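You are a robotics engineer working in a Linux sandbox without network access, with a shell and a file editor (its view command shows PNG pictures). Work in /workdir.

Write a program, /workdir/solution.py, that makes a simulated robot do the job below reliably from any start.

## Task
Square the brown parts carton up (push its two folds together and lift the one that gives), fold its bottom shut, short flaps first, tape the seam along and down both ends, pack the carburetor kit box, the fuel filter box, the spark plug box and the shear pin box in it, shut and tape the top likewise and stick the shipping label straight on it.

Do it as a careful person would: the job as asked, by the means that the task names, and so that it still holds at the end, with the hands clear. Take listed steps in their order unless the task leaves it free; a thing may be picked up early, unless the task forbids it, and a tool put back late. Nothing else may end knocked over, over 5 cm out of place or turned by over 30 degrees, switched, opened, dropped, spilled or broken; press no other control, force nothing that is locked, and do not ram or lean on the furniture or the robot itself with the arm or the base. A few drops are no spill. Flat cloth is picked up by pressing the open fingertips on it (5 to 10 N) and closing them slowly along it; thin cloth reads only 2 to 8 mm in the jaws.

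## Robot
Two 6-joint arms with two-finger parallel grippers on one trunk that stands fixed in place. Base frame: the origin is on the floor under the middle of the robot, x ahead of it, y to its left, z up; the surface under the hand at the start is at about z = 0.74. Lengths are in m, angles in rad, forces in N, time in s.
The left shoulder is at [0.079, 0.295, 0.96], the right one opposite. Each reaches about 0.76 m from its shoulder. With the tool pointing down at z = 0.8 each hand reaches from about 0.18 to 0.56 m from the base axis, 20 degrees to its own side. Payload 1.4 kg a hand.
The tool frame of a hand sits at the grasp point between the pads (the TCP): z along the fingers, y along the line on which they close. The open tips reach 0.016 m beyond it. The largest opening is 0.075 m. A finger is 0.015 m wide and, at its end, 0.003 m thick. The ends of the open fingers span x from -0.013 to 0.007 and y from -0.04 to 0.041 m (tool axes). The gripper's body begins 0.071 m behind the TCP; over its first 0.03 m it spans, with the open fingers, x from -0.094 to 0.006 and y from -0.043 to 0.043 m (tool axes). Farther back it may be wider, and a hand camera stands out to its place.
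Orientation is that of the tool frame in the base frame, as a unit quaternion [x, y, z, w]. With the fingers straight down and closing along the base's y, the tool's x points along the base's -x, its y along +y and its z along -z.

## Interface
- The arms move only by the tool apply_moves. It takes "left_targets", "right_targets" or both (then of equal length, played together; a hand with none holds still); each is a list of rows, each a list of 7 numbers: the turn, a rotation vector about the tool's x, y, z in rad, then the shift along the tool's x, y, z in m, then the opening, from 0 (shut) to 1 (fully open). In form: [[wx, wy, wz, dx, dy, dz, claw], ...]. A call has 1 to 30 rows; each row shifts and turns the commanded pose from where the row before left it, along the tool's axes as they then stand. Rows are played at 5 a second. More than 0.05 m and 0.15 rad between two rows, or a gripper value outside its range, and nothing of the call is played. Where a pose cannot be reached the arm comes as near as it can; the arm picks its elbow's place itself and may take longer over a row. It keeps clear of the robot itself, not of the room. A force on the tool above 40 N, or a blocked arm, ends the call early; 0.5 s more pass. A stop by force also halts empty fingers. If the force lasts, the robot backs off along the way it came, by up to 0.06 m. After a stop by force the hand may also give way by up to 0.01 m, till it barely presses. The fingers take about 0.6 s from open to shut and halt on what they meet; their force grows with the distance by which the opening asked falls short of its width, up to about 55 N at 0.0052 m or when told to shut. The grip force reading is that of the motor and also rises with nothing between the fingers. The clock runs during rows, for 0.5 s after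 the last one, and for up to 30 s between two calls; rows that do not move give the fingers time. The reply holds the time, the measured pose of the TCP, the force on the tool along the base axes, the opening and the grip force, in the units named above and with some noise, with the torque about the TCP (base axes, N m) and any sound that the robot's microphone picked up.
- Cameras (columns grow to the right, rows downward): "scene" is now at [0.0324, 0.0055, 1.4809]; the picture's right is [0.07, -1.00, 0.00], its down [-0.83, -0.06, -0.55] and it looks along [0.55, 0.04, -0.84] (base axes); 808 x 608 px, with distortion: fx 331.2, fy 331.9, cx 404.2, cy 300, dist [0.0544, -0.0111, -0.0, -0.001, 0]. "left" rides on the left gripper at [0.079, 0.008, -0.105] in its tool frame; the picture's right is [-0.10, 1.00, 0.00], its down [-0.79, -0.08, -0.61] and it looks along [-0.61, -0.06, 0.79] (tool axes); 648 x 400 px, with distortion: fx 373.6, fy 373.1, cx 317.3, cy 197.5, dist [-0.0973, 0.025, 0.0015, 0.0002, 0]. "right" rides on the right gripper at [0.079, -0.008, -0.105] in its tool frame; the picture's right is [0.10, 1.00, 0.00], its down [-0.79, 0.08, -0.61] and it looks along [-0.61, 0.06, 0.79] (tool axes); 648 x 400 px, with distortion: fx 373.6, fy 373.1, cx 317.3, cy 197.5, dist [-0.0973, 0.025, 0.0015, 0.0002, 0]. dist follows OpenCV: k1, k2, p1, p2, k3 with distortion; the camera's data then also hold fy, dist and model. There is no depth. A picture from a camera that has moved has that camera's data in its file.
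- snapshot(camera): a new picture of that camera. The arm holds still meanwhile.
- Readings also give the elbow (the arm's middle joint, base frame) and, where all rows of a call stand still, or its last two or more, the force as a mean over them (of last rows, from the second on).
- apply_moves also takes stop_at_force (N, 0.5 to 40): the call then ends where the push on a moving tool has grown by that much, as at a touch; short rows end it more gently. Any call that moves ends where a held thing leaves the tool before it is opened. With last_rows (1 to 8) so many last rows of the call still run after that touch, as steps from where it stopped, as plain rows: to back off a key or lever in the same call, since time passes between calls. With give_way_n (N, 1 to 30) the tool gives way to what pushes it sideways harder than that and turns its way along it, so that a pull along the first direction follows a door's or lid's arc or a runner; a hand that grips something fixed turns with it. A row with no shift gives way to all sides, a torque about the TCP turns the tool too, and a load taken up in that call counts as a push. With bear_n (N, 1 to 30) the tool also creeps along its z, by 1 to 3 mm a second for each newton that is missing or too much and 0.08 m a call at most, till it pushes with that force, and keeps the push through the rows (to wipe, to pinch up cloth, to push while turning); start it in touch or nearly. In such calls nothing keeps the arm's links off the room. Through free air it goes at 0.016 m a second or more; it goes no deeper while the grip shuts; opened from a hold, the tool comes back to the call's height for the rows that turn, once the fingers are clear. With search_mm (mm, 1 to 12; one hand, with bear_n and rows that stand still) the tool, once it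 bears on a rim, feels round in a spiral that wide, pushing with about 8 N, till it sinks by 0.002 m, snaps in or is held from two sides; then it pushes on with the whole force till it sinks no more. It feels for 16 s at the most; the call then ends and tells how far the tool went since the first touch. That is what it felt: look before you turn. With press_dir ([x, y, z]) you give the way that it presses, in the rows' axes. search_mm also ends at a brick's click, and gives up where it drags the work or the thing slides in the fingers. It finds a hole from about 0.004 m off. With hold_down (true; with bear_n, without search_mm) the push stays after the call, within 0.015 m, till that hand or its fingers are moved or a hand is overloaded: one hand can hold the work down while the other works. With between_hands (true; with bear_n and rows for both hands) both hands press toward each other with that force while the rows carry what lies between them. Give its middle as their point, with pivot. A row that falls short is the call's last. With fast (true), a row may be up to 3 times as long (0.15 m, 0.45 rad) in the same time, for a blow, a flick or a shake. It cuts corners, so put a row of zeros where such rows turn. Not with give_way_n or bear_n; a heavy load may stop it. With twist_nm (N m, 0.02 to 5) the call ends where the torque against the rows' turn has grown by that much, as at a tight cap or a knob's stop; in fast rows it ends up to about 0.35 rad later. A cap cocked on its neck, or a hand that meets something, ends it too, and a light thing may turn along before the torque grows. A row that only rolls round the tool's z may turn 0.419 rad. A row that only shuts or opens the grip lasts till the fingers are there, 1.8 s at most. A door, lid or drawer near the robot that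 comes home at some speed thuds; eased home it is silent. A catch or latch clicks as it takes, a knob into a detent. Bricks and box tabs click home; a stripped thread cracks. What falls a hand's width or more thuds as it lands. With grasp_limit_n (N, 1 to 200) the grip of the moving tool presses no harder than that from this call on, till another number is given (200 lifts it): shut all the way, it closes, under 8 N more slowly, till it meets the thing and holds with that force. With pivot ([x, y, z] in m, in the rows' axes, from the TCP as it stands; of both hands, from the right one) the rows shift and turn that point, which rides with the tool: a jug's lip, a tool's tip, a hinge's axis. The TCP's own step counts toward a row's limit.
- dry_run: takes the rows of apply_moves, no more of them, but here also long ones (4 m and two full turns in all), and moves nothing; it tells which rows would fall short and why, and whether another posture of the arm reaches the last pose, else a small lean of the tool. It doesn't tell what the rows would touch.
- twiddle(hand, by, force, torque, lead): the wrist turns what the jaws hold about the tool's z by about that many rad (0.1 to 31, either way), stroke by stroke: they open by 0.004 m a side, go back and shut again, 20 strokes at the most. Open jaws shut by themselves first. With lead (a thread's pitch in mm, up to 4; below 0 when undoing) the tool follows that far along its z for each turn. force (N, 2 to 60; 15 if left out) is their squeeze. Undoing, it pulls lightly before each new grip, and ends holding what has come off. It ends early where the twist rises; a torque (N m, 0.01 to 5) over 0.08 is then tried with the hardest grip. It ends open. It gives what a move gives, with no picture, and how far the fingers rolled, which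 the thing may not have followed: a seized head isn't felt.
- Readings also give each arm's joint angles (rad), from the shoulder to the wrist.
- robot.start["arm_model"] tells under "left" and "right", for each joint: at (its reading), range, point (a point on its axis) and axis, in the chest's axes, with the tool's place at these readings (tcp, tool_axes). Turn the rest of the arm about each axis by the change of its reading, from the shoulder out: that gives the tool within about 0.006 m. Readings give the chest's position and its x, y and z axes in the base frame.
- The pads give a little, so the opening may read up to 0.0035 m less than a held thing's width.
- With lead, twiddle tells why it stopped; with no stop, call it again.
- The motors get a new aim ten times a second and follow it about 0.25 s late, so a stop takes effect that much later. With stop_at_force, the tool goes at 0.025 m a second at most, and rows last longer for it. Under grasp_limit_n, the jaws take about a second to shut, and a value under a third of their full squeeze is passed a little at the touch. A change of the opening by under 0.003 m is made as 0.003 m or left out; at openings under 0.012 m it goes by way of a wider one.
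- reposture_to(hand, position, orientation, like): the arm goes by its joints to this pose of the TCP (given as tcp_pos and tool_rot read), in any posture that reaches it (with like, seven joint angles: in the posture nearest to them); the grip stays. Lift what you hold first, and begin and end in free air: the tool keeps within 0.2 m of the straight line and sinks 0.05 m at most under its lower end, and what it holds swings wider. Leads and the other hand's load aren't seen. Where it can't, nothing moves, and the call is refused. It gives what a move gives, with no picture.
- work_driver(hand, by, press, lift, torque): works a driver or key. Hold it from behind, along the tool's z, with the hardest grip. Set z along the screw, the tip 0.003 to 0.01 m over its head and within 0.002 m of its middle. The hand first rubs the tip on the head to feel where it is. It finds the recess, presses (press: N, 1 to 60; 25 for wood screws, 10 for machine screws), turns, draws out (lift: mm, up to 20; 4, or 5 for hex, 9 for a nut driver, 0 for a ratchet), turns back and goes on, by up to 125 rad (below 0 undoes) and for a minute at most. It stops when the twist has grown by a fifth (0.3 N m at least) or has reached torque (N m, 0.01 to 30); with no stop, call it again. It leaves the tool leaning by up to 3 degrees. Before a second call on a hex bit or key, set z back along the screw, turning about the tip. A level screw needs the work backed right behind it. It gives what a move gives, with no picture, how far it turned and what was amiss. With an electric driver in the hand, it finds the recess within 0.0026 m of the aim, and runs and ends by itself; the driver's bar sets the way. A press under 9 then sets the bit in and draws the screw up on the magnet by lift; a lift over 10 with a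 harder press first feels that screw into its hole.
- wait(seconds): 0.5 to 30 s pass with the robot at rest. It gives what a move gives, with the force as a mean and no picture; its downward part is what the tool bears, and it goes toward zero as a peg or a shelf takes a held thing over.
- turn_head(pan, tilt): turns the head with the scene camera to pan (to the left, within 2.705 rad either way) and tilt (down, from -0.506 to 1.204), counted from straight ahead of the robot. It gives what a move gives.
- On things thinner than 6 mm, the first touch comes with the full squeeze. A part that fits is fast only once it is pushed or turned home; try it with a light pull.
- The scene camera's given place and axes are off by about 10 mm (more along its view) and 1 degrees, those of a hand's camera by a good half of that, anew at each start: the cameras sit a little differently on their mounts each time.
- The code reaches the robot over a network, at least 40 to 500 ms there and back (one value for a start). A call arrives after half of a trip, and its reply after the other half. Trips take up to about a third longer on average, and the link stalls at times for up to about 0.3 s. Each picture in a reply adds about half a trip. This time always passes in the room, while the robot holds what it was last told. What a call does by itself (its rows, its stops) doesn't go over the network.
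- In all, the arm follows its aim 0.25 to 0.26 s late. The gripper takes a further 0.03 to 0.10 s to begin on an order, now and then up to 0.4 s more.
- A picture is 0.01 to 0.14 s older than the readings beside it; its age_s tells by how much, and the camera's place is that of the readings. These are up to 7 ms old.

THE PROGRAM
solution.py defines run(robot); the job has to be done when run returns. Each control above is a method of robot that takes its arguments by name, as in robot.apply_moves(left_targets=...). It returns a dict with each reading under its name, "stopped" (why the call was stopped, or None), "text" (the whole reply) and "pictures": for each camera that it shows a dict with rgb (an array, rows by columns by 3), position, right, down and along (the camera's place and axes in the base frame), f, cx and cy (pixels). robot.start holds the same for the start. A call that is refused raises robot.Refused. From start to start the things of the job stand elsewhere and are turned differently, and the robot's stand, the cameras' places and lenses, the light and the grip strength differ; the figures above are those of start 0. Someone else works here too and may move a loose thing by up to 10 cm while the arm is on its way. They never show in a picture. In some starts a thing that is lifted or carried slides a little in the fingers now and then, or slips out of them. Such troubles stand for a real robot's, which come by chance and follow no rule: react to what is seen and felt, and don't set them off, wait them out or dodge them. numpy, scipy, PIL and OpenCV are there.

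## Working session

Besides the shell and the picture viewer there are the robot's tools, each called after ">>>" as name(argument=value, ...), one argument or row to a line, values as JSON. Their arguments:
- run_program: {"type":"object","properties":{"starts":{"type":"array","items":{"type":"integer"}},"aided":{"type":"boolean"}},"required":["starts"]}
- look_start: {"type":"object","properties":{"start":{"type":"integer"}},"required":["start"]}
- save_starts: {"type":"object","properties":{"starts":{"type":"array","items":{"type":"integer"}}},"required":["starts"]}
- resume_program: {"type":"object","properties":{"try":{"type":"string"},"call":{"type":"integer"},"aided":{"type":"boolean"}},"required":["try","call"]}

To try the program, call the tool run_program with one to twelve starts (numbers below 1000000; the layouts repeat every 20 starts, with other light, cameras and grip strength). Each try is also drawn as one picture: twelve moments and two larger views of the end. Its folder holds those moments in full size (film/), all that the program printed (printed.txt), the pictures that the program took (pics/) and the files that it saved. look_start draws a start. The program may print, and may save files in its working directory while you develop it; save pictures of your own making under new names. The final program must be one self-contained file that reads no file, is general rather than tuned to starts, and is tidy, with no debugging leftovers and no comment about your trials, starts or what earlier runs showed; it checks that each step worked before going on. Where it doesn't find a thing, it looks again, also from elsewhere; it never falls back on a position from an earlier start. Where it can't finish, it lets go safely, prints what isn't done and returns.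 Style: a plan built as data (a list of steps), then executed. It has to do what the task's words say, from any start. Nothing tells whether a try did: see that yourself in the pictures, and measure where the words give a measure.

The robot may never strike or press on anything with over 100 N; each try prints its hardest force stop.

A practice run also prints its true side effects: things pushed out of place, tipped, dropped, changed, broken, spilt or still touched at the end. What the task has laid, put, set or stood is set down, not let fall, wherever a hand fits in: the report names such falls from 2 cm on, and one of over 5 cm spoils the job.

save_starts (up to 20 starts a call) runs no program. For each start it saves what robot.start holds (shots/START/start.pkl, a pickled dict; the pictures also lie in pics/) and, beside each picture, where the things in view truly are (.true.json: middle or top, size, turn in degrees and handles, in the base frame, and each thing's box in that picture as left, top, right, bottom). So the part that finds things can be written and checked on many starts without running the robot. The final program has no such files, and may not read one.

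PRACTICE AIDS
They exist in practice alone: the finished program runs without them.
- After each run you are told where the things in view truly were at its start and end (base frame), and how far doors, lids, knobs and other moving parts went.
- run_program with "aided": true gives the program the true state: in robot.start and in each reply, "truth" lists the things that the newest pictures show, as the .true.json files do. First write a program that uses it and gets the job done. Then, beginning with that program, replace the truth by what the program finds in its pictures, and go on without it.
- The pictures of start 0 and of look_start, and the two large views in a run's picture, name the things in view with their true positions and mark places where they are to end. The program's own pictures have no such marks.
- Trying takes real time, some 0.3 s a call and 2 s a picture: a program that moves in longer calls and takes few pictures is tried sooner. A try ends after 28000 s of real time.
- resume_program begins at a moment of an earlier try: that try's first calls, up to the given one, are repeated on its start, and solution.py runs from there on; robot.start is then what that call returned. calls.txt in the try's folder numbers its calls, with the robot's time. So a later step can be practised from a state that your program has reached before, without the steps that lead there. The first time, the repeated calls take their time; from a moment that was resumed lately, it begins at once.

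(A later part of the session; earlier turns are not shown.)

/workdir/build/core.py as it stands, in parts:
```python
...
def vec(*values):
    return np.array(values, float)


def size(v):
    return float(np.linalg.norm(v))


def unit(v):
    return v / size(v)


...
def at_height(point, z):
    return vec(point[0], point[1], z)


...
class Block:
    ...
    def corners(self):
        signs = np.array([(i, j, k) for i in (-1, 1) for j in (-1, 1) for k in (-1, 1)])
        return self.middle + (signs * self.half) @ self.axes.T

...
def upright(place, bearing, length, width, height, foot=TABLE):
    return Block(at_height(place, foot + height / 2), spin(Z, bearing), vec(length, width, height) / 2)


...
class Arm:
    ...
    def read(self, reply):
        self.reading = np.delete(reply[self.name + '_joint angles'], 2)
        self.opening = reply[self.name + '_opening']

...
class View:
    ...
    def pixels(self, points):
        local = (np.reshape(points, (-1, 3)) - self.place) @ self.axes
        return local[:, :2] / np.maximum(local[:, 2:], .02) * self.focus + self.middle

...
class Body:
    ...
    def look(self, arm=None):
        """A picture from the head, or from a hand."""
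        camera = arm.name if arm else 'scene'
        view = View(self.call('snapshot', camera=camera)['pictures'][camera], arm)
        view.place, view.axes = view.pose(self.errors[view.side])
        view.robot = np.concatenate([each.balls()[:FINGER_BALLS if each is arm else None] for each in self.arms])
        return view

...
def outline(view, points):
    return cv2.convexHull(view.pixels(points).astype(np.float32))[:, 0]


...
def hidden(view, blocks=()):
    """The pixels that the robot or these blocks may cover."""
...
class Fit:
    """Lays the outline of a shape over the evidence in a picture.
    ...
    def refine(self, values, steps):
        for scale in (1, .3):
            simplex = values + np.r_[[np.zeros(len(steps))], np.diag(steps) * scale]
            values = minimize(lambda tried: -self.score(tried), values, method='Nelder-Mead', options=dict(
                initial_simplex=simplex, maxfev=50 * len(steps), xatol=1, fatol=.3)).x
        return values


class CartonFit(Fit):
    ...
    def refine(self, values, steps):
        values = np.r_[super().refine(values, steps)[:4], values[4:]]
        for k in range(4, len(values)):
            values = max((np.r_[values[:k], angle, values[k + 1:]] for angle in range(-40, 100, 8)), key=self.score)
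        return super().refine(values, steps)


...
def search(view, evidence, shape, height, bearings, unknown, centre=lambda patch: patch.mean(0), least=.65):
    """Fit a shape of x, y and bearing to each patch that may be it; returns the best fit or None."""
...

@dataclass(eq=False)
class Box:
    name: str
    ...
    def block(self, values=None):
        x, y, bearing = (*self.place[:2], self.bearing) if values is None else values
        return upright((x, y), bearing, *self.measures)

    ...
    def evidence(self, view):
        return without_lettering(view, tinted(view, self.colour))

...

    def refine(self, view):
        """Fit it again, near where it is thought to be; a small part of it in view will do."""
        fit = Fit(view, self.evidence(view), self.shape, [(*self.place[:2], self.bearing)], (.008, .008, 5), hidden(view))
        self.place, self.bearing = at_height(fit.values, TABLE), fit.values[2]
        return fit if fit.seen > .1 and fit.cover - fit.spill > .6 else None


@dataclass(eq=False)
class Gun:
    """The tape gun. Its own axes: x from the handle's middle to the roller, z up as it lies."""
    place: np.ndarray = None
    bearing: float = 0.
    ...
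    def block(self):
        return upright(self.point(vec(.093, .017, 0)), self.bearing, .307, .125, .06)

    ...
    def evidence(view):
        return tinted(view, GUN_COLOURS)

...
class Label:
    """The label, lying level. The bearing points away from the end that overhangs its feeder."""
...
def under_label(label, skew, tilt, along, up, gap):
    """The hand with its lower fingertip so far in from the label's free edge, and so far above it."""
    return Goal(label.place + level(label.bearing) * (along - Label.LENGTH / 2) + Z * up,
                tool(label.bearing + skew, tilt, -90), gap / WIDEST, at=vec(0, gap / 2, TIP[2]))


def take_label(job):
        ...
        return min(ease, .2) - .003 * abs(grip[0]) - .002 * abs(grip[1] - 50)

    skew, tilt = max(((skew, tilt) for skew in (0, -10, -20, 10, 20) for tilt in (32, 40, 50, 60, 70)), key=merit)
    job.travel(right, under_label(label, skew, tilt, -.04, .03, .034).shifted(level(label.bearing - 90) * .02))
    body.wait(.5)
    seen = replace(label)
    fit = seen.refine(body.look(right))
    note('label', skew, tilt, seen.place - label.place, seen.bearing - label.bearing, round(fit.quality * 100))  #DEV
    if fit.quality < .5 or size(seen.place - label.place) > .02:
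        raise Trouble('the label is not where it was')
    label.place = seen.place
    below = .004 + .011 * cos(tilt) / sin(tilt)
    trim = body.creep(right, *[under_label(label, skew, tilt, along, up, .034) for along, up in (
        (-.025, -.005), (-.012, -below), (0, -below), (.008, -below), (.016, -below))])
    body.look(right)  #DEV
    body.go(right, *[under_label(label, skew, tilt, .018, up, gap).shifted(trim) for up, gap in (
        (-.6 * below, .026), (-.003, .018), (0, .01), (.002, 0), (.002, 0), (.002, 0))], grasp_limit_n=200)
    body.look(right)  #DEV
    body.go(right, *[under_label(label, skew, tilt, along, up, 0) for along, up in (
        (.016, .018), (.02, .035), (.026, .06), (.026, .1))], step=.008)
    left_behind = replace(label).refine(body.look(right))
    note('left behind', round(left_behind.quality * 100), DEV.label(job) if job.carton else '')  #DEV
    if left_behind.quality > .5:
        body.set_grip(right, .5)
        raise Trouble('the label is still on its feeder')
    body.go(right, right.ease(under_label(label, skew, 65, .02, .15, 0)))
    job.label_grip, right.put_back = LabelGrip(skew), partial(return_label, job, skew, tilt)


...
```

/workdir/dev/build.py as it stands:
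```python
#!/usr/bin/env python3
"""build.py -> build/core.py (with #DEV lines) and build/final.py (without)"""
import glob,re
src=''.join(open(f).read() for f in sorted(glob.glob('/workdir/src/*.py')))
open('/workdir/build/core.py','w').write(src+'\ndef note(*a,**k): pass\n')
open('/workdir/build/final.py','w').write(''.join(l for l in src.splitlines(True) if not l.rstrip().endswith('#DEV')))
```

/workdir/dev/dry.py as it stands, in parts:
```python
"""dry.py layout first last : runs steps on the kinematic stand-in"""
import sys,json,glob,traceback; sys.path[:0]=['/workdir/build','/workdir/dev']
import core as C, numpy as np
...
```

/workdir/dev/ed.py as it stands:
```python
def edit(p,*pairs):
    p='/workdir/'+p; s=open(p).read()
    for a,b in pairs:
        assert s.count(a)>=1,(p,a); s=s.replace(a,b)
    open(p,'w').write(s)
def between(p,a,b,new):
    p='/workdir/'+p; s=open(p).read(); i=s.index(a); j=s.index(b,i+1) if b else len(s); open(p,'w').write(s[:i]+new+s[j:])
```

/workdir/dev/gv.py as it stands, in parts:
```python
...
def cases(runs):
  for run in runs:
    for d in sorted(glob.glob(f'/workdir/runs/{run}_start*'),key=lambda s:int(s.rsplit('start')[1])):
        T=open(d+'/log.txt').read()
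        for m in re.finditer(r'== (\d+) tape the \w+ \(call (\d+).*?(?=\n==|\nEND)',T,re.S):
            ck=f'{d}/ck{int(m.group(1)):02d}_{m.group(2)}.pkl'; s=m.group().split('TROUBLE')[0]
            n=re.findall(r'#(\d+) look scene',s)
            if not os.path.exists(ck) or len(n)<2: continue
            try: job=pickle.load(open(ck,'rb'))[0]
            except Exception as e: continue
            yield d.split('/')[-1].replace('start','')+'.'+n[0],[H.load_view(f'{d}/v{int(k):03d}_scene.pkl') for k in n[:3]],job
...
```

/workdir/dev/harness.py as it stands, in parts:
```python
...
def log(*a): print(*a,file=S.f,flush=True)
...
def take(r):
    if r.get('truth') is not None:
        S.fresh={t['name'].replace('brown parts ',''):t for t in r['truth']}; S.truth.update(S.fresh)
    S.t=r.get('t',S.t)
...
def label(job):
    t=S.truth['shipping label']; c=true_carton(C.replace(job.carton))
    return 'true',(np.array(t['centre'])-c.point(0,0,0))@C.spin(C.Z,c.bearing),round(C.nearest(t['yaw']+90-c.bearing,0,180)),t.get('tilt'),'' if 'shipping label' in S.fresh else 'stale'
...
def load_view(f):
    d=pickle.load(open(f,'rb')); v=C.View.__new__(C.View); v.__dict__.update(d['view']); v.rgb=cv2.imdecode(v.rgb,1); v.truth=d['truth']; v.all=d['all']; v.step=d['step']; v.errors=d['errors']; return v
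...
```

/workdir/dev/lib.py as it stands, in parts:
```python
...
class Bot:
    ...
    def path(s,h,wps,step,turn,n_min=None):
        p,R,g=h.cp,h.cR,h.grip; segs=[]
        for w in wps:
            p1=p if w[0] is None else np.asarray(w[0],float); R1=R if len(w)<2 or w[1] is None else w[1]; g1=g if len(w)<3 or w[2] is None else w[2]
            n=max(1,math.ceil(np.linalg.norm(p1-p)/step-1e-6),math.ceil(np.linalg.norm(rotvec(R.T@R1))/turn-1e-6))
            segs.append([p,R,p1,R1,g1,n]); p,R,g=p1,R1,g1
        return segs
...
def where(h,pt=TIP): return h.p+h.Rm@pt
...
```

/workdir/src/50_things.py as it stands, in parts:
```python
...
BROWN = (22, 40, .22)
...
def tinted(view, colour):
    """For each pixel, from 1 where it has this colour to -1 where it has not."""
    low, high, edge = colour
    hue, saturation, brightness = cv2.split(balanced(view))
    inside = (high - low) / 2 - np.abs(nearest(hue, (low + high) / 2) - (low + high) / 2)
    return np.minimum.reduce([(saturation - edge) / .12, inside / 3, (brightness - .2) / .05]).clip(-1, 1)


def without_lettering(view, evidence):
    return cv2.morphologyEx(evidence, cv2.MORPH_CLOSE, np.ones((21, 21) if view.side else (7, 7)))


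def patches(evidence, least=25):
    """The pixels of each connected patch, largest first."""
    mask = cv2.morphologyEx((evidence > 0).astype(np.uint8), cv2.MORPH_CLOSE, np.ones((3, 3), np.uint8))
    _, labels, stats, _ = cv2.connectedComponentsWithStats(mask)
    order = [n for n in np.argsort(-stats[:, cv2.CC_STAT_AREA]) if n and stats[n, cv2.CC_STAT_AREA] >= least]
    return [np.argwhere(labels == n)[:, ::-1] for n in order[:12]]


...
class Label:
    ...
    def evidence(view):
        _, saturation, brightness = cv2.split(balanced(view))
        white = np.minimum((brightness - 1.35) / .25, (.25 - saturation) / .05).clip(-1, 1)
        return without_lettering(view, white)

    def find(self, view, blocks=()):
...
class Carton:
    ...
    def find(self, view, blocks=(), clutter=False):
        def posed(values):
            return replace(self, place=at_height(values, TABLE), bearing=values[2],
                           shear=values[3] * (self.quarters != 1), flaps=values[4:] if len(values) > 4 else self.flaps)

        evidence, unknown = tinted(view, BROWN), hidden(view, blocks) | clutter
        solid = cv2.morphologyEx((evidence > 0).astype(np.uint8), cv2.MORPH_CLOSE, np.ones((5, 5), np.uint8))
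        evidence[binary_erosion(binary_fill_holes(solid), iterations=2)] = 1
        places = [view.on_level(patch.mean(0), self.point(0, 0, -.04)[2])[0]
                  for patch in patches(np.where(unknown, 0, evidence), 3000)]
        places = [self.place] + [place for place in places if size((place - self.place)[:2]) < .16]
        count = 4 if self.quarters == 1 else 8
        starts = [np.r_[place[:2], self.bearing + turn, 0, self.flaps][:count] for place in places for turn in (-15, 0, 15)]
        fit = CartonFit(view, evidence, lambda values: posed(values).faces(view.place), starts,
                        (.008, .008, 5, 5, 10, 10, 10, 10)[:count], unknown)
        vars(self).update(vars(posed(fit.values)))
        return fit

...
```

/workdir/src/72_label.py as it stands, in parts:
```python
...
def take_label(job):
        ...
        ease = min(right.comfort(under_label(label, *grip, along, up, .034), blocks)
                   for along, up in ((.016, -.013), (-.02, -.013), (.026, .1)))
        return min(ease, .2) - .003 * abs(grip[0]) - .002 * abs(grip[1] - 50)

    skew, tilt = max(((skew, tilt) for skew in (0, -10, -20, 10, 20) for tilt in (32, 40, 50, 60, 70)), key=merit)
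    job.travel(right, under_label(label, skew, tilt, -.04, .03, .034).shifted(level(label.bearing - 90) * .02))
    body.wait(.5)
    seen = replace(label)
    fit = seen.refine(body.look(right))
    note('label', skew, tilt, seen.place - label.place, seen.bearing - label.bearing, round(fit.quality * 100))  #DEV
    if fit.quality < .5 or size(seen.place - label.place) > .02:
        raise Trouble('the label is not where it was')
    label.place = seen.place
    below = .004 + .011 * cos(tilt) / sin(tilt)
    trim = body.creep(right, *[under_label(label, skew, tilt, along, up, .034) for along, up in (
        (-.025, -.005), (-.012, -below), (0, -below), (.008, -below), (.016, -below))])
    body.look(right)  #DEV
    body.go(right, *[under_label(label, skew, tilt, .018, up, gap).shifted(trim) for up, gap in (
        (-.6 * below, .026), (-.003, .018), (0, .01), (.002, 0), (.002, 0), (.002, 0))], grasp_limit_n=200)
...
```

View /workdir/pics/a.png

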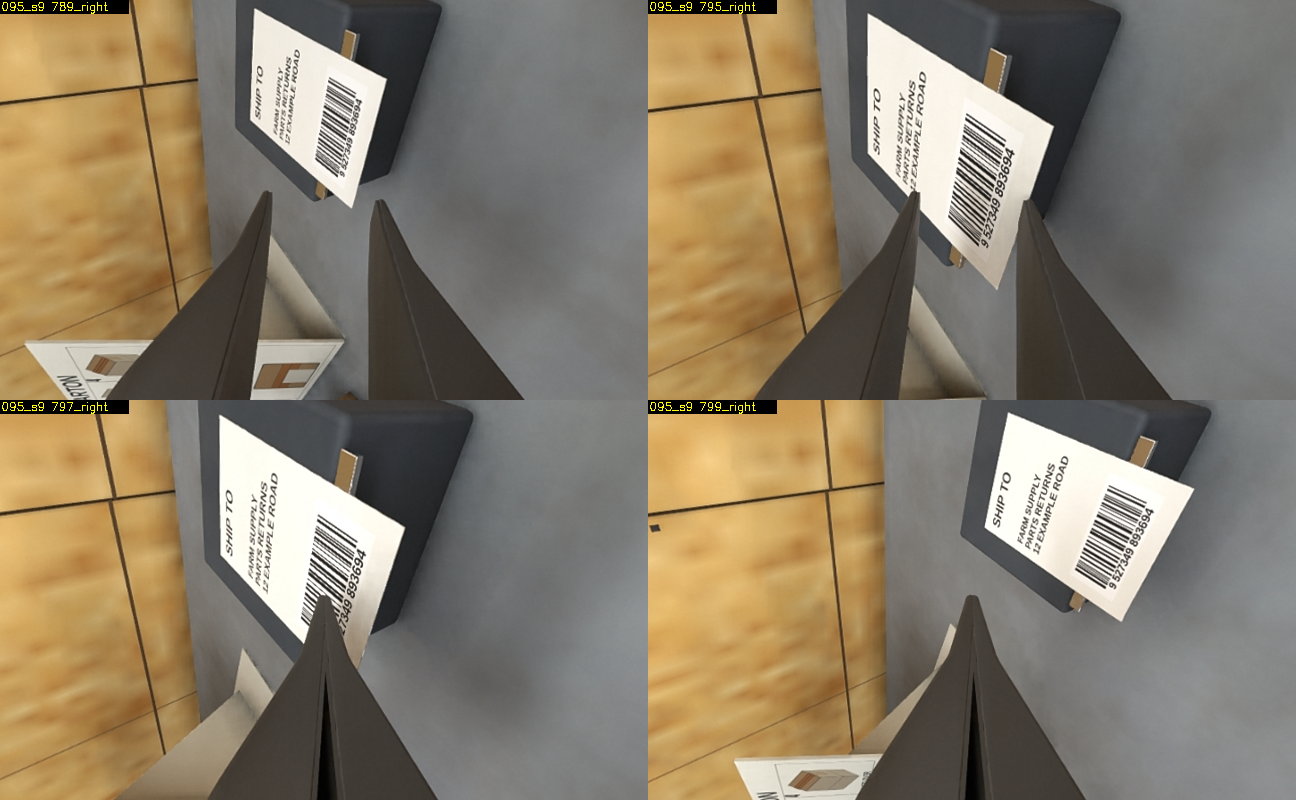

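```bash
cd /workdir && cat src/30_camera.py; cat > /tmp/lz.py <<'E'
import sys,pickle,glob,re
sys.path.insert(0,'/workdir/dev')
import harness as H, core as C, numpy as np, cv2
from core import *
for run in sorted(glob.glob('runs/09[45]_start*')+glob.glob('runs/081_start*')):
    txt=open(run+'/log.txt').read()
    for sec in re.findall(r'== 28 take.*?(?=\n== |\Z)',txt,re.S):
        m=re.search(r'find shipping label \(\[(\d+),(-?\d+),815\] (-?[\d.]+)(m?)',sec)
        if not m: continue
        lab=Label(vec(int(m[1]),int(m[2]),815)/1e3,float(m[3])*(1e-3 if m[4] else 1))
        out=[]
        for n in re.findall(r'#(\d+) look right',sec)[:2]:
            v=H.load_view(f'{run}/v{n}_right.pkl')
            def shape(x): return [upright(x[:2],x[2],.114,.076,0,x[3]).corners()]
            fit=Fit(v,Label.evidence(v),shape,[(*lab.place[:2],lab.bearing,.815)],(.008,.008,5,.006),hidden(v))
            x=fit.values
            out.append(f'{(np.r_[x[:2],x[3]]-lab.place)*1e3}'.replace('  ',' ')+f' {x[2]-lab.bearing:.1f} q{fit.quality:.2f}')
        print(run[5:],(lab.place*1e3).round(),*out,'STILL' if 'still on' in sec else '',sep=' | ')
E
python3 /tmp/lz.py
```

```text
# ---------------------------------------------------------------------------------------------
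# Cameras, and their calibration together with the arms
# ---------------------------------------------------------------------------------------------

class View:
    """An undistorted picture, with the camera's pose as it was read and as it truly was."""

    def __init__(self, picture, arm=None):
        self.focus, self.middle = vec(picture['f'], picture['fy']), vec(picture['cx'], picture['cy'])
        lens = np.r_[np.c_[np.diag(self.focus), self.middle], [Z]]
        straight = cv2.initUndistortRectifyMap(lens, np.array(picture['dist'], float), None, lens,
                                               picture['rgb'].shape[1::-1], cv2.CV_32FC1)
        self.rgb = cv2.remap(picture['rgb'], *straight, cv2.INTER_CUBIC)
        self.robot = np.zeros((0, 4))
        self.told = np.array(picture['position']), np.c_[picture['right'], picture['down'], picture['along']]
        self.place, self.axes = self.told
        self.side = arm.side if arm else 0
        if arm:
            self.reading = arm.reading
            self.strain = weight_torque(arm.side, arm.reading) - arm.torque()
            self.hand = chain(arm.side, arm.reading)[:2]

    def pose(self, errors):
        """The true pose, given the mount's shift and turn and the joints' offsets and flex."""
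        place, axes = self.told
        if self.side:
            point, turn = chain(self.side, self.reading + errors[6:12] + errors[12:18] * self.strain)[:2]
            change = turn @ self.hand[1].T
            place, axes = point + change @ (place - self.hand[0]), change @ axes
        return place + axes @ errors[:3], axes @ from_rotvec(errors[3:6])

    def pixels(self, points):
        local = (np.reshape(points, (-1, 3)) - self.place) @ self.axes
        return local[:, :2] / np.maximum(local[:, 2:], .02) * self.focus + self.middle

    def slopes(self, pixels):
        return (np.reshape(pixels, (-1, 2)) - self.middle) / self.focus

    def on_level(self, pixels, z):
        """Where the rays of these pixels meet the level plane at height z."""
        slopes = self.slopes(pixels)
        rays = np.c_[slopes, np.ones(len(slopes))] @ self.axes.T
        return self.place + rays * (z - self.place[2]) / np.minimum(rays[:, 2:], -.01)


def features(view):
    grey = cv2.cvtColor(view.rgb, cv2.COLOR_RGB2GRAY)
    keys, looks = cv2.SIFT_create(1500, contrastThreshold=.02).detectAndCompute(grey, None)
    if len(keys) < 10:
        return np.zeros((0, 2)), np.zeros((0, 128), np.float32)
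    return view.slopes(np.array([key.pt for key in keys]) - .25), np.sqrt(looks / looks.sum(1, keepdims=True))


def matches(first, second):
    """Index pairs of the features that two pictures share."""
    (slopes_a, looks_a), (slopes_b, looks_b) = first, second
    if min(len(looks_a), len(looks_b)) < 10:
        return []
    unlike = 1 - looks_a @ looks_b.T
    rows, best = np.arange(len(unlike)), unlike.argmin(1)
    two = np.partition(unlike, 1, axis=1)
    moved = np.linalg.norm(slopes_a - slopes_b[best], axis=1) > .007
    rows = rows[(unlike.argmin(0)[best] == rows) & (two[:, 0] < .6 * two[:, 1]) & moved]
    if len(rows) < 10:
        return []
    _, fits = cv2.findEssentialMat(slopes_a[rows], slopes_b[best[rows]], np.eye(3), cv2.RANSAC, .999, .003)
    if fits is None or fits.sum() < 10:
        return []
    rows = rows[fits.ravel() > 0]
    return list(zip(rows, best[rows]))


def sightings(views):
    """Marks that show in several views: for each sighting its mark, its view and its slopes."""
    found = [features(view) for view in views]
    parent = {}

    def root(key):
        while parent.setdefault(key, key) != key:
            parent[key] = key = parent[parent[key]]
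        return key

    for i in range(len(views)):
        for j in range(i):
            for a, b in matches(found[i], found[j]):
                parent[root((i, *found[i][0][a]))] = root((j, *found[j][0][b]))
    tracks = {}
    for key in list(parent):
        tracks.setdefault(root(key), []).append(key)
    tracks = [track for track in tracks.values() if len({key[0] for key in track}) == len(track) > 2]
    if len(tracks) < 40:
        raise Trouble('the cameras see too little in common')
    table = np.array([(n, *key) for n, track in enumerate(tracks) for key in track])
    return table[:, 0].astype(int), table[:, 1].astype(int), table[:, 2:]


class Calibration:
    """Bundle adjustment of the cameras' mounts and of the joints' offsets and flex."""
    PART = {0: slice(0, 6), 1: slice(6, 24), -1: slice(24, 42)}
    HAND = np.r_[.004, .004, .006, [.007] * 3, .015, .01, .01, .025, .035, .04, FLEX * .2]
    SPREAD = np.r_[.007, .007, .012, [.013] * 3, HAND, HAND]
    USUAL = np.r_[np.zeros(18), FLEX, np.zeros(12), FLEX]
    JITTER = {0: [.0002] * 3 + [.001] * 3, 1: [.0005] * 3 + [.002] * 3, -1: [.0005] * 3 + [.002] * 3}

    def __init__(self, views):
        self.views = views
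        self.mark, self.view, self.slopes = sightings(views)
        self.spread = np.concatenate([self.SPREAD] + [self.JITTER[view.side] for view in views])
        self.usual = np.r_[self.USUAL, np.zeros(6 * len(views))]
        self.errors = self.usual.copy()
        places, axes, _ = self.cameras()
        rays = np.einsum('kij,kj->ki', axes[self.view], np.c_[self.slopes, np.ones(len(self.slopes))])
        across = np.eye(3) - rays[:, :, None] * rays[:, None, :] / (rays ** 2).sum(1)[:, None, None]
        pull = self.per_mark(np.einsum('kij,kj->ki', across, places[self.view])) + 1e-4 * vec(.7, 0, .8)
        self.points = np.linalg.solve(self.per_mark(across) + 1e-4 * np.eye(3), pull[..., None])[..., 0]
        self.adjust(40, 20, 10, 5, 3, 2, 1.5, 1, 1, 1)

    def per_mark(self, values):
        sums = np.zeros((self.mark.max() + 1, *values.shape[1:]))
        np.add.at(sums, self.mark, values)
        return sums

    def cameras(self):
        """All camera poses, and how they change with the errors."""
        places, axes, change = [], [], np.zeros((len(self.views), 6, len(self.errors)))
        for k, view in enumerate(self.views):
            part, own = self.PART[view.side], slice(42 + 6 * k, 48 + 6 * k)
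            place, turn = view.pose(self.errors[part])
            for j, nudge in enumerate(np.eye(part.stop - part.start) * 1e-5, part.start):
                nudged = view.pose(self.errors[part] + nudge)
                twist = nudged[1] @ turn.T
                change[k, :, j] = np.r_[nudged[0] - place, twist[2, 1], twist[0, 2], twist[1, 0]] / 1e-5
            change[k, :, own] = np.eye(6)
            places.append(place + self.errors[own][:3])
            axes.append(from_rotvec(self.errors[own][3:]) @ turn)
        return np.array(places), np.array(axes), change.reshape(-1, len(self.errors))

    def adjust(self, *tolerances):
        """One robust Gauss-Newton step for each tolerance, in pixels."""
        count = len(self.views)
        for tolerance in tolerances:
            places, axes, change = self.cameras()
            axes = axes[self.view]
            for settle in (True, True, False):
                rays = self.points[self.mark] - places[self.view]
                local = np.einsum('kj,kji->ki', rays, axes)
                depth = np.maximum(local[:, 2:], .05)
                miss = 370 * (self.slopes - local[:, :2] / depth)
                self.miss = np.linalg.norm(miss, axis=1)
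                trust = (depth[:, 0] > .17) / (tolerance + self.miss ** 2 / tolerance) ** 2
                by_point = (axes.transpose(0, 2, 1)[:, :2] - (local[:, :2] / depth)[:, :, None]
                            * axes[:, None, :, 2]) * 370 / depth[:, :, None]
                firm = self.per_mark(np.einsum('k,kai,kaj->kij', trust, by_point, by_point)) + 100 * np.eye(3)
                pull = self.per_mark(np.einsum('k,kai,ka->ki', trust, by_point, miss))
                give = np.linalg.inv(firm)
                if settle:
                    self.points += np.einsum('nij,nj->ni', give, pull)
            by_camera = np.concatenate([-by_point, np.cross(by_point, rays[:, None, :])], 2)
            own, force = np.zeros((count, 6, 6)), np.zeros((count, 6))
            np.add.at(own, self.view, np.einsum('k,kai,kaj->kij', trust, by_camera, by_camera))
            np.add.at(force, self.view, np.einsum('k,kai,ka->ki', trust, by_camera, miss))
            link = np.zeros((count, 6, len(self.points), 3))
            link[self.view, :, self.mark] = np.einsum('k,kai,kaj->kij', trust, by_camera, by_point)
            passed = np.einsum('vinj,njk->vink', link, give, optimize=True).reshape(6 * count, -1)
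            link = link.reshape(6 * count, -1)
            self.normal = change.T @ (block_diag(*own) - passed @ link.T) @ change + np.diag(self.spread ** -2)
            step = np.linalg.solve(self.normal, change.T @ (force.ravel() - passed @ pull.ravel())
                                   - (self.errors - self.usual) / self.spread ** 2)
            self.errors += step
            self.points += np.einsum('nij,nj->ni', give, pull - (link.T @ (change @ step)).reshape(-1, 3))

    def sure_marks(self):
        """Which marks were seen well from both a hand and elsewhere."""
        from_hand = np.array([view.side != 0 for view in self.views])[self.view]
        return self.per_mark((self.miss < 1) * from_hand * 1.) >= 3

    def result(self):
        return {side: self.errors[part].copy() for side, part in self.PART.items()}


081_start11 | [ 581. -308.  815.] | [12.563 -5.897 -9.181] 0.4 q0.92 | [ 1.938 -12.809  4.045] 0.1 q0.73 | 
081_start13 | [ 543. -241.  815.] | [ 8.63 -5.533 -4.069] 0.1 q0.80 | [12.15 -5.924 -6.952] -0.3 q0.86 | 
081_start13 | [ 540. -238.  815.] | [11.046 -5.044 -6.945] -0.1 q0.82 | [12.383 -6.532 -6.861] -0.6 q0.82 | 
081_start19 | [ 581. -327.  815.] | [ 9.504 -4.6  -6.823] -0.3 q0.93 | [10.627 -4.072 -7.146] -0.2 q0.96 | 
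094_start16 | [ 481. -313.  815.] | [ 1.215 1.762 -2.718] -0.7 q0.80 | [ 2.875 0.463 -4.968] -1.1 q0.89 | 
094_start3 | [ 504. -216.  815.] | [ 7.303 -0.991 -6.859] -0.0 q0.86 | [ 7.927 -3.558 -7.144] -0.5 q0.83 | 
094_start3 | [ 494. -211.  815.] | [ 4.897 -1.722 -6.421] 0.3 q0.86 | [ 8.975 -3.303 -8.568] -0.3 q0.83 | 
094_start7 | [ 699. -400.  815.] | [ 2.774 -5.103 -8.218] -1.0 q0.88 | [ 4.989 -3.494 -8.093] -1.3 q0.85 | 
095_start0 | [ 607. -264.  815.] | [ -2.103 -11.162  6.577] 0.3 q0.81 | [ 8.254 -3.448 -6.452] 0.2 q0.86 | 
095_start17 | [ 496. -228.  815.] | [ 7.896 -2.285 -3.431] 0.6 q0.95 | [ 8.185 -3.578 -3.536] 0.5 q0.93 | 
095_start3 | [ 504. -216.  815.] | [ 7.216 -1.236 -6.4 ] -0.2 q0.86 | [ 7.435 -3.818 -7.95 ] -0.5 q0.83 | 
095_start9 | [ 602. -352.  815.] | [ 11.313 -3.633 -17.345] -1.7 q0.95 | [ 10.8  -4.19 -17.318] -2.0 q0.97 | STILL
095_start9 | [ 602. -352.  815.] | [ 11.182 -3.39 -16.601] -1.7 q0.93 | [ 10.334 -3.295 -16.837] -2.0 q0.97 | STILL
095_start9 | [ 602. -352.  815.] | [ 10.853 -3.416 -17.207] -1.7 q0.94 | [ 10.518 -3.703 -16.775] -1.8 q0.97 | STILL
095_start9 | [ 602. -352.  815.] | [ 11.393 -3.444 -17.474] -1.5 q0.96 | [ 10.877 -5.228 -17.205] -2.1 q0.97 | STILL
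```

```bash
cd /workdir && cat > /tmp/lz2.py <<'E'
import sys,pickle,glob,re
sys.path.insert(0,'/workdir/dev')
import harness as H, core as C, numpy as np, cv2
from core import *
out=[]
for f in ('095_start9/v789_right','095_start9/v795_right','095_start3/v788_right','095_start3/v794_right','095_start0/v736_right','095_start0/v742_right'):
    v=H.load_view(f'runs/{f}.pkl'); t=v.all['shipping label']
    print({k:t[k] for k in t if k!='box'})
    def shape(x): return [upright(x[:2],x[2],.114,.076,0,x[3]).corners()]
    c=np.array(t['centre']); ray=unit(c-v.place)
    fit=Fit(v,Label.evidence(v),shape,[(*(c+ray*d)[:2],t['yaw']+90,(c+ray*d)[2]) for d in (-.02,0,.02)],(.008,.008,5,.006),hidden(v))
    x=fit.values; print(f,(np.r_[x[:2],x[3]]-c)*1e3,x[2]-t['yaw']-90,fit.quality,size(c-v.place),ray)
    im=v.rgb.copy(); cv2.polylines(im,[(outline(v,shape(x)[0])*16).astype(np.int32)],True,(255,0,0),1,cv2.LINE_AA,4)
    for b in v.robot[-14:]: cv2.circle(im,v.pixels(b[:3])[0].astype(int).tolist(),2,(0,255,0),-1)
    out.append(im[:330,170:470,::-1])
cv2.imwrite('pics/a.png',cv2.resize(np.vstack([np.hstack(out[::2]),np.hstack(out[1::2])]),None,fx=1.5,fy=1.5))
E
python3 /tmp/lz2.py
```

```text
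{'name': 'shipping label', 'centre': [0.609, -0.359, 0.815], 'size': [0.076, 0.114, 0.0], 'yaw': -93.0, 'tilt': 0, 'foot_top_z': [0.814, 0.816]}
095_start9/v789_right [  4.379   3.515 -17.385] -1.5742931402575238 0.9568827545866664 0.2192860363068853 [ 0.746  0.372 -0.553]
{'name': 'shipping label', 'centre': [0.609, -0.359, 0.815], 'size': [0.076, 0.114, 0.0], 'yaw': -93.0, 'tilt': 0, 'foot_top_z': [0.814, 0.816]}
095_start9/v795_right [  3.759   2.726 -17.143] -1.8808862745129602 0.9799167162237461 0.1573574966792487 [ 0.736  0.475 -0.483]
{'name': 'shipping label', 'centre': [0.514, -0.214, 0.815], 'size': [0.076, 0.114, 0.0], 'yaw': -105.0, 'tilt': 0, 'foot_top_z': [0.814, 0.816]}
095_start3/v788_right [-2.71  -3.143 -6.484] -0.21083568942759712 0.8628312927518172 0.24843340930120067 [ 0.839  0.2   -0.507]
{'name': 'shipping label', 'centre': [0.514, -0.214, 0.815], 'size': [0.076, 0.114, 0.0], 'yaw': -105.0, 'tilt': 0, 'foot_top_z': [0.814, 0.816]}
095_start3/v794_right [-2.455 -5.693 -8.094] -0.41824090487065746 0.8419626528360413 0.17406624250818103 [ 0.844  0.258 -0.47 ]
{'name': 'shipping label', 'centre': [0.621, -0.263, 0.815], 'size': [0.076, 0.114, 0.0], 'yaw': -75.0, 'tilt': 0, 'foot_top_z': [0.814, 0.816]}
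095_start0/v736_right [-16.469 -12.467   7.054] -0.466599818350403 0.8115042761403692 0.2470693081328016 [ 0.647  0.562 -0.516]
{'name': 'shipping label', 'centre': [0.621, -0.263, 0.815], 'size': [0.076, 0.114, 0.0], 'yaw': -75.0, 'tilt': 0, 'foot_top_z': [0.815, 0.816]}
095_start0/v742_right [-5.726 -4.448 -6.422] -0.5925503559267753 0.857202392528203 0.1746028363390765 [ 0.607  0.648 -0.46 ]
```

View /workdir/pics/a.png

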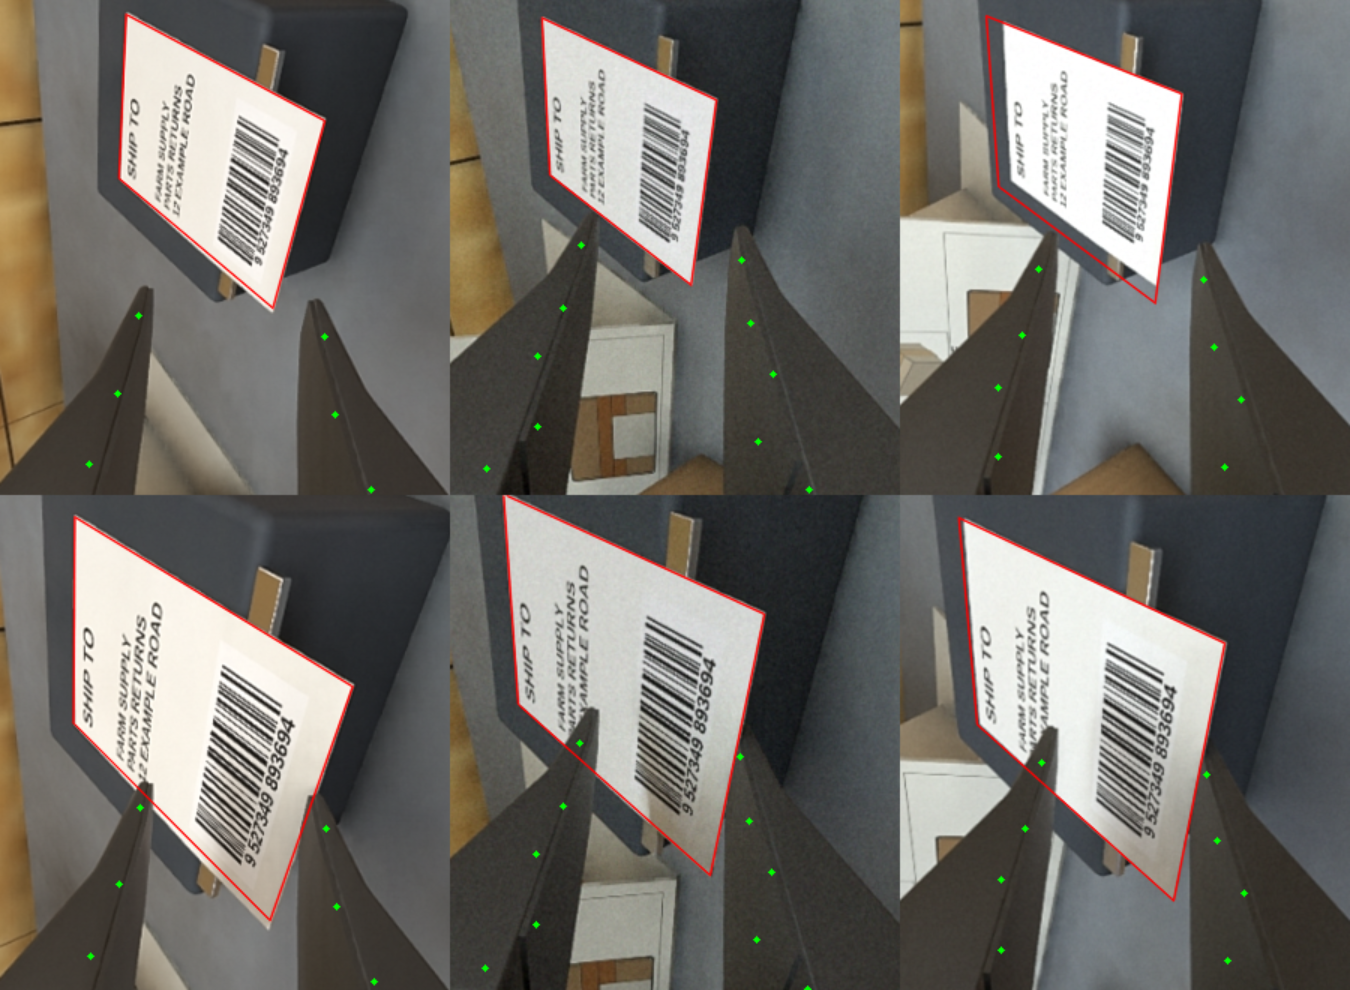

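```bash
cd /workdir && dev/py <<'E'
from ed import *
between('src/50_things.py','''    def refine(self, view):
        """Fit it again, near where it is thought to be."""''','''@dataclass(eq=False)
class FlatCarton:''','''    def refine(self, view):
        """Fit it again, near where it is thought to be. From close by, its size also tells its height."""
        ray = unit(at_height(self.place, self.height) - view.place) * bool(view.side)
        fit = Fit(view, self.evidence(view), lambda values: [self.block(values[:3]).corners() + ray * values[3]],
                  [(*self.place[:2], self.bearing, 0)], (.008, .008, 5, .02), hidden(view))
        self.place, self.bearing = at_height(fit.values, self.height) + ray * fit.values[3], fit.values[2]
        self.height = self.place[2]
        return fit


''')
edit('src/72_label.py',("size(seen.place - label.place) > .02:","size(seen.place - label.place) > .035:"),
("(0, -below), (.008, -below), (.016, -below))])","(0, -below), (.007, -below), (.013, -below))])"),
("under_label(label, skew, tilt, .018, up, gap)","under_label(label, skew, tilt, .014, up, gap)"),
("""    left_behind = replace(label).refine(body.look(right))
""","""    left_behind = replace(seen).refine(body.look(right))
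"""),
("    if left_behind.quality > .5:","    if left_behind.quality > .5 and abs(left_behind.values[3]) < .025:"))
E
python3 dev/build.py
cat > /tmp/lz.py <<'E'
import sys,pickle,glob,re
sys.path.insert(0,'/workdir/dev')
import harness as H, core as C, numpy as np, cv2
from core import *
for run in sorted(glob.glob('runs/09[45]_start*')+glob.glob('runs/081_start*')):
    txt=open(run+'/log.txt').read()
    for sec in re.findall(r'== 28 take.*?(?=\n== |\Z)',txt,re.S):
        m=re.search(r'find shipping label \(\[(\d+),(-?\d+),815\] (-?[\d.]+)(m?)',sec)
        if not m: continue
        lab=Label(vec(int(m[1]),int(m[2]),815)/1e3,float(m[3])*(1e-3 if m[4] else 1))
        out=[]; ns=re.findall(r'#(\d+) look right',sec); seen=replace(lab)
        for n in [ns[0],ns[-1]]:
            v=H.load_view(f'{run}/v{n}_right.pkl'); s=replace(seen); fit=s.refine(v)
            out.append(f'{((s.place-seen.place)*1e3).round()}'.replace('  ',' ')+f' {s.bearing-seen.bearing:.1f} q{fit.quality:.2f} d{fit.values[3]*1e3:.0f}'); seen=s
        print(run[5:],(lab.place*1e3).round(),*out,'STILL' if 'still on' in sec else '',sep=' | ')
E
python3 /tmp/lz.py; cat runs/095_start9/marks.txt | cut -d' ' -f1 | tail -7
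```

```text
081_start11 | [ 581. -308.  815.] | [13. -6. -9.] 0.3 q0.92 d17 | [ 64.  5. -36.] 0.2 q0.78 d67 | 
081_start13 | [ 543. -241.  815.] | [10. -5. -6.] 0.0 q0.80 d10 | [17. -2. 13.] 6.8 q0.50 d-23 | 
081_start13 | [ 540. -238.  815.] | [11. -5. -7.] -0.1 q0.81 d13 | [ 72. 23. -42.] 1.0 q0.76 d77 | 
081_start19 | [ 581. -327.  815.] | [10. -5. -7.] -0.4 q0.93 d12 | [ 64. 30. -42.] 1.1 q0.76 d76 | 
094_start16 | [ 481. -313.  815.] | [ 2. 3. -4.] -0.7 q0.80 d7 | [ 530126. 441430. -663085.] -153511.3 q0.00 d856876 | 
094_start3 | [ 504. -216.  815.] | [ 7. -1. -6.] -0.1 q0.86 d12 | [ 710.  89. -567.] -114.1 q0.49 d740 | 
094_start3 | [ 494. -211.  815.] | [ 5. -2. -6.] 0.3 q0.87 d12 | [ 8077. 2341. -5543.] -3041.8 q0.00 d7215 | 
094_start7 | [ 699. -400.  815.] | [ 3. -5. -8.] -1.1 q0.88 d18 | [ 324149. 307079. -344162.] -89186.7 q0.00 d495480 | 
095_start0 | [ 607. -264.  815.] | [ -3. -12.  7.] 0.4 q0.81 d-13 | [ 706. 775. -788.] -448.1 q0.48 d1014 | 
095_start17 | [ 496. -228.  815.] | [ 8. -2. -3.] 0.7 q0.95 d6 | [ 714. 612. -699.] -413.4 q0.00 d900 | 
095_start3 | [ 504. -216.  815.] | [ 7. -1. -6.] -0.2 q0.86 d12 | [ 801. 111. -645.] -256.7 q0.58 d848 | 
095_start9 | [ 602. -352.  815.] | [ 11. -4. -17.] -1.6 q0.95 d31 | [-3. -0. 2.] 0.1 q0.96 d-2 | STILL
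095_start9 | [ 602. -352.  815.] | [ 11. -3. -17.] -1.8 q0.93 d30 | [-3. -1. 1.] 0.2 q0.98 d-1 | STILL
095_start9 | [ 602. -352.  815.] | [ 11. -3. -17.] -1.7 q0.94 d31 | [-3. -1. 2.] 0.3 q0.96 d-2 | STILL
095_start9 | [ 602. -352.  815.] | [ 11. -4. -17.] -1.6 q0.96 d31 | [-3. -1. 2.] 0.0 q0.96 d-3 | STILL
ck25_747.pkl
ck26_754.pkl
ck27_768.pkl
ck28_785.pkl
ck28_806.pkl
ck28_827.pkl
ck28_848.pkl
```

```bash
cd /workdir && dev/py <<'E'
from ed import *
between('src/50_things.py','''    def refine(self, view):
        """Fit it again, near where it is thought to be. From close by''','''@dataclass(eq=False)
class FlatCarton:''','''    def refine(self, view, by_size=False):
        """Fit it again, near where it is thought to be. From close by, its size can also tell its height."""
        ray = unit(at_height(self.place, self.height) - view.place) * by_size
        fit = Fit(view, self.evidence(view), lambda values: [self.block(values[:3]).corners() + ray * values[3]],
                  [(*self.place[:2], self.bearing, 0)], (.008, .008, 5, .02), hidden(view))
        self.place, self.bearing = at_height(fit.values, self.height) + ray * fit.values[3], fit.values[2]
        self.height = self.place[2]
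        return fit


''')
edit('src/50_things.py',("""        return without_lettering(view, white)
""","""        return without_holes(white) if view.side else without_lettering(view, white)
"""),("""def patches(evidence""","""def without_holes(evidence):
    solid = cv2.morphologyEx((evidence > 0).astype(np.uint8), cv2.MORPH_CLOSE, np.ones((5, 5), np.uint8))
    return np.where(binary_erosion(binary_fill_holes(solid), iterations=2), np.float32(1), evidence)


def patches(evidence"""),("""        evidence, unknown = tinted(view, BROWN), hidden(view, blocks) | clutter
        solid = cv2.morphologyEx((evidence > 0).astype(np.uint8), cv2.MORPH_CLOSE, np.ones((5, 5), np.uint8))
        evidence[binary_erosion(binary_fill_holes(solid), iterations=2)] = 1
""","""        evidence, unknown = without_holes(tinted(view, BROWN)), hidden(view, blocks) | clutter
"""))
edit('src/72_label.py',("fit = seen.refine(body.look(right))","fit = seen.refine(body.look(right), by_size=True)"),("    if left_behind.quality > .5 and abs(left_behind.values[3]) < .025:","    if left_behind.quality > .7:"))
E
python3 dev/build.py; sed -i 's/fit=s.refine(v)/fit=s.refine(v,n==ns[0])/' /tmp/lz.py; python3 /tmp/lz.py
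```

```text
081_start11 | [ 581. -308.  815.] | [ 13. -6. -10.] 0.4 q0.99 d18 | [27. -7. 0.] -0.1 q0.78 d1 | 
081_start13 | [ 543. -241.  815.] | [13. -4. -8.] -0.3 q0.99 d15 | [33. -0. 0.] 0.9 q0.66 d-43 | 
081_start13 | [ 540. -238.  815.] | [ 14. -4. -10.] -0.2 q0.99 d18 | [ 1. 15. 0.] -42.3 q0.63 d79 | 
081_start19 | [ 581. -327.  815.] | [10. -4. -8.] -0.2 q0.99 d14 | [28. 4. 0.] 0.5 q0.76 d8 | 
094_start16 | [ 481. -313.  815.] | [ 4. 4. -6.] -0.8 q0.99 d11 | [117. 98.  0.] 7.0 q0.60 d-343 | 
094_start3 | [ 504. -216.  815.] | [ 8. -1. -8.] -0.2 q1.00 d15 | [175. 72.  0.] -17.6 q0.00 d-243 | 
094_start3 | [ 494. -211.  815.] | [ 6. -2. -7.] 0.4 q0.99 d14 | [175. 72.  0.] -17.6 q0.00 d-243 | 
094_start7 | [ 699. -400.  815.] | [ 4. -4. -9.] -1.0 q1.00 d19 | [138. 155.  0.] -40.0 q0.00 d-454 | 
095_start0 | [ 607. -264.  815.] | [ 9. -2. -8.] 0.2 q0.99 d15 | [ 42. 127.  0.] 20.8 q0.00 d-397 | 
095_start17 | [ 496. -228.  815.] | [ 9. -2. -4.] 0.6 q0.99 d8 | [155. 138.  0.] -40.0 q0.00 d-454 | 
095_start3 | [ 504. -216.  815.] | [ 8. -1. -7.] -0.2 q1.00 d13 | [175. 72.  0.] -17.6 q0.00 d-243 | 
095_start9 | [ 602. -352.  815.] | [ 11. -4. -17.] -1.8 q0.99 d31 | [-2. 0. 0.] 0.3 q1.00 d16 | STILL
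095_start9 | [ 602. -352.  815.] | [ 12. -3. -17.] -1.9 q0.99 d31 | [-3. -1. 0.] 0.5 q1.00 d15 | STILL
095_start9 | [ 602. -352.  815.] | [ 11. -3. -17.] -1.7 q0.99 d31 | [-2. -0. 0.] 0.4 q1.00 d9 | STILL
095_start9 | [ 602. -352.  815.] | [ 11. -4. -17.] -1.7 q0.99 d31 | [-2. -0. 0.] 0.3 q1.00 d10 | STILL
```

```bash
cd /workdir && dev/py <<'E'
from ed import *
edit('src/72_label.py',("left_behind.quality > .7:","left_behind.quality > .88:"),("if fit.quality < .5 or size(seen.place","if fit.quality < .8 or size(seen.place"))
E
python3 dev/build.py
```

```text
(no output)
```

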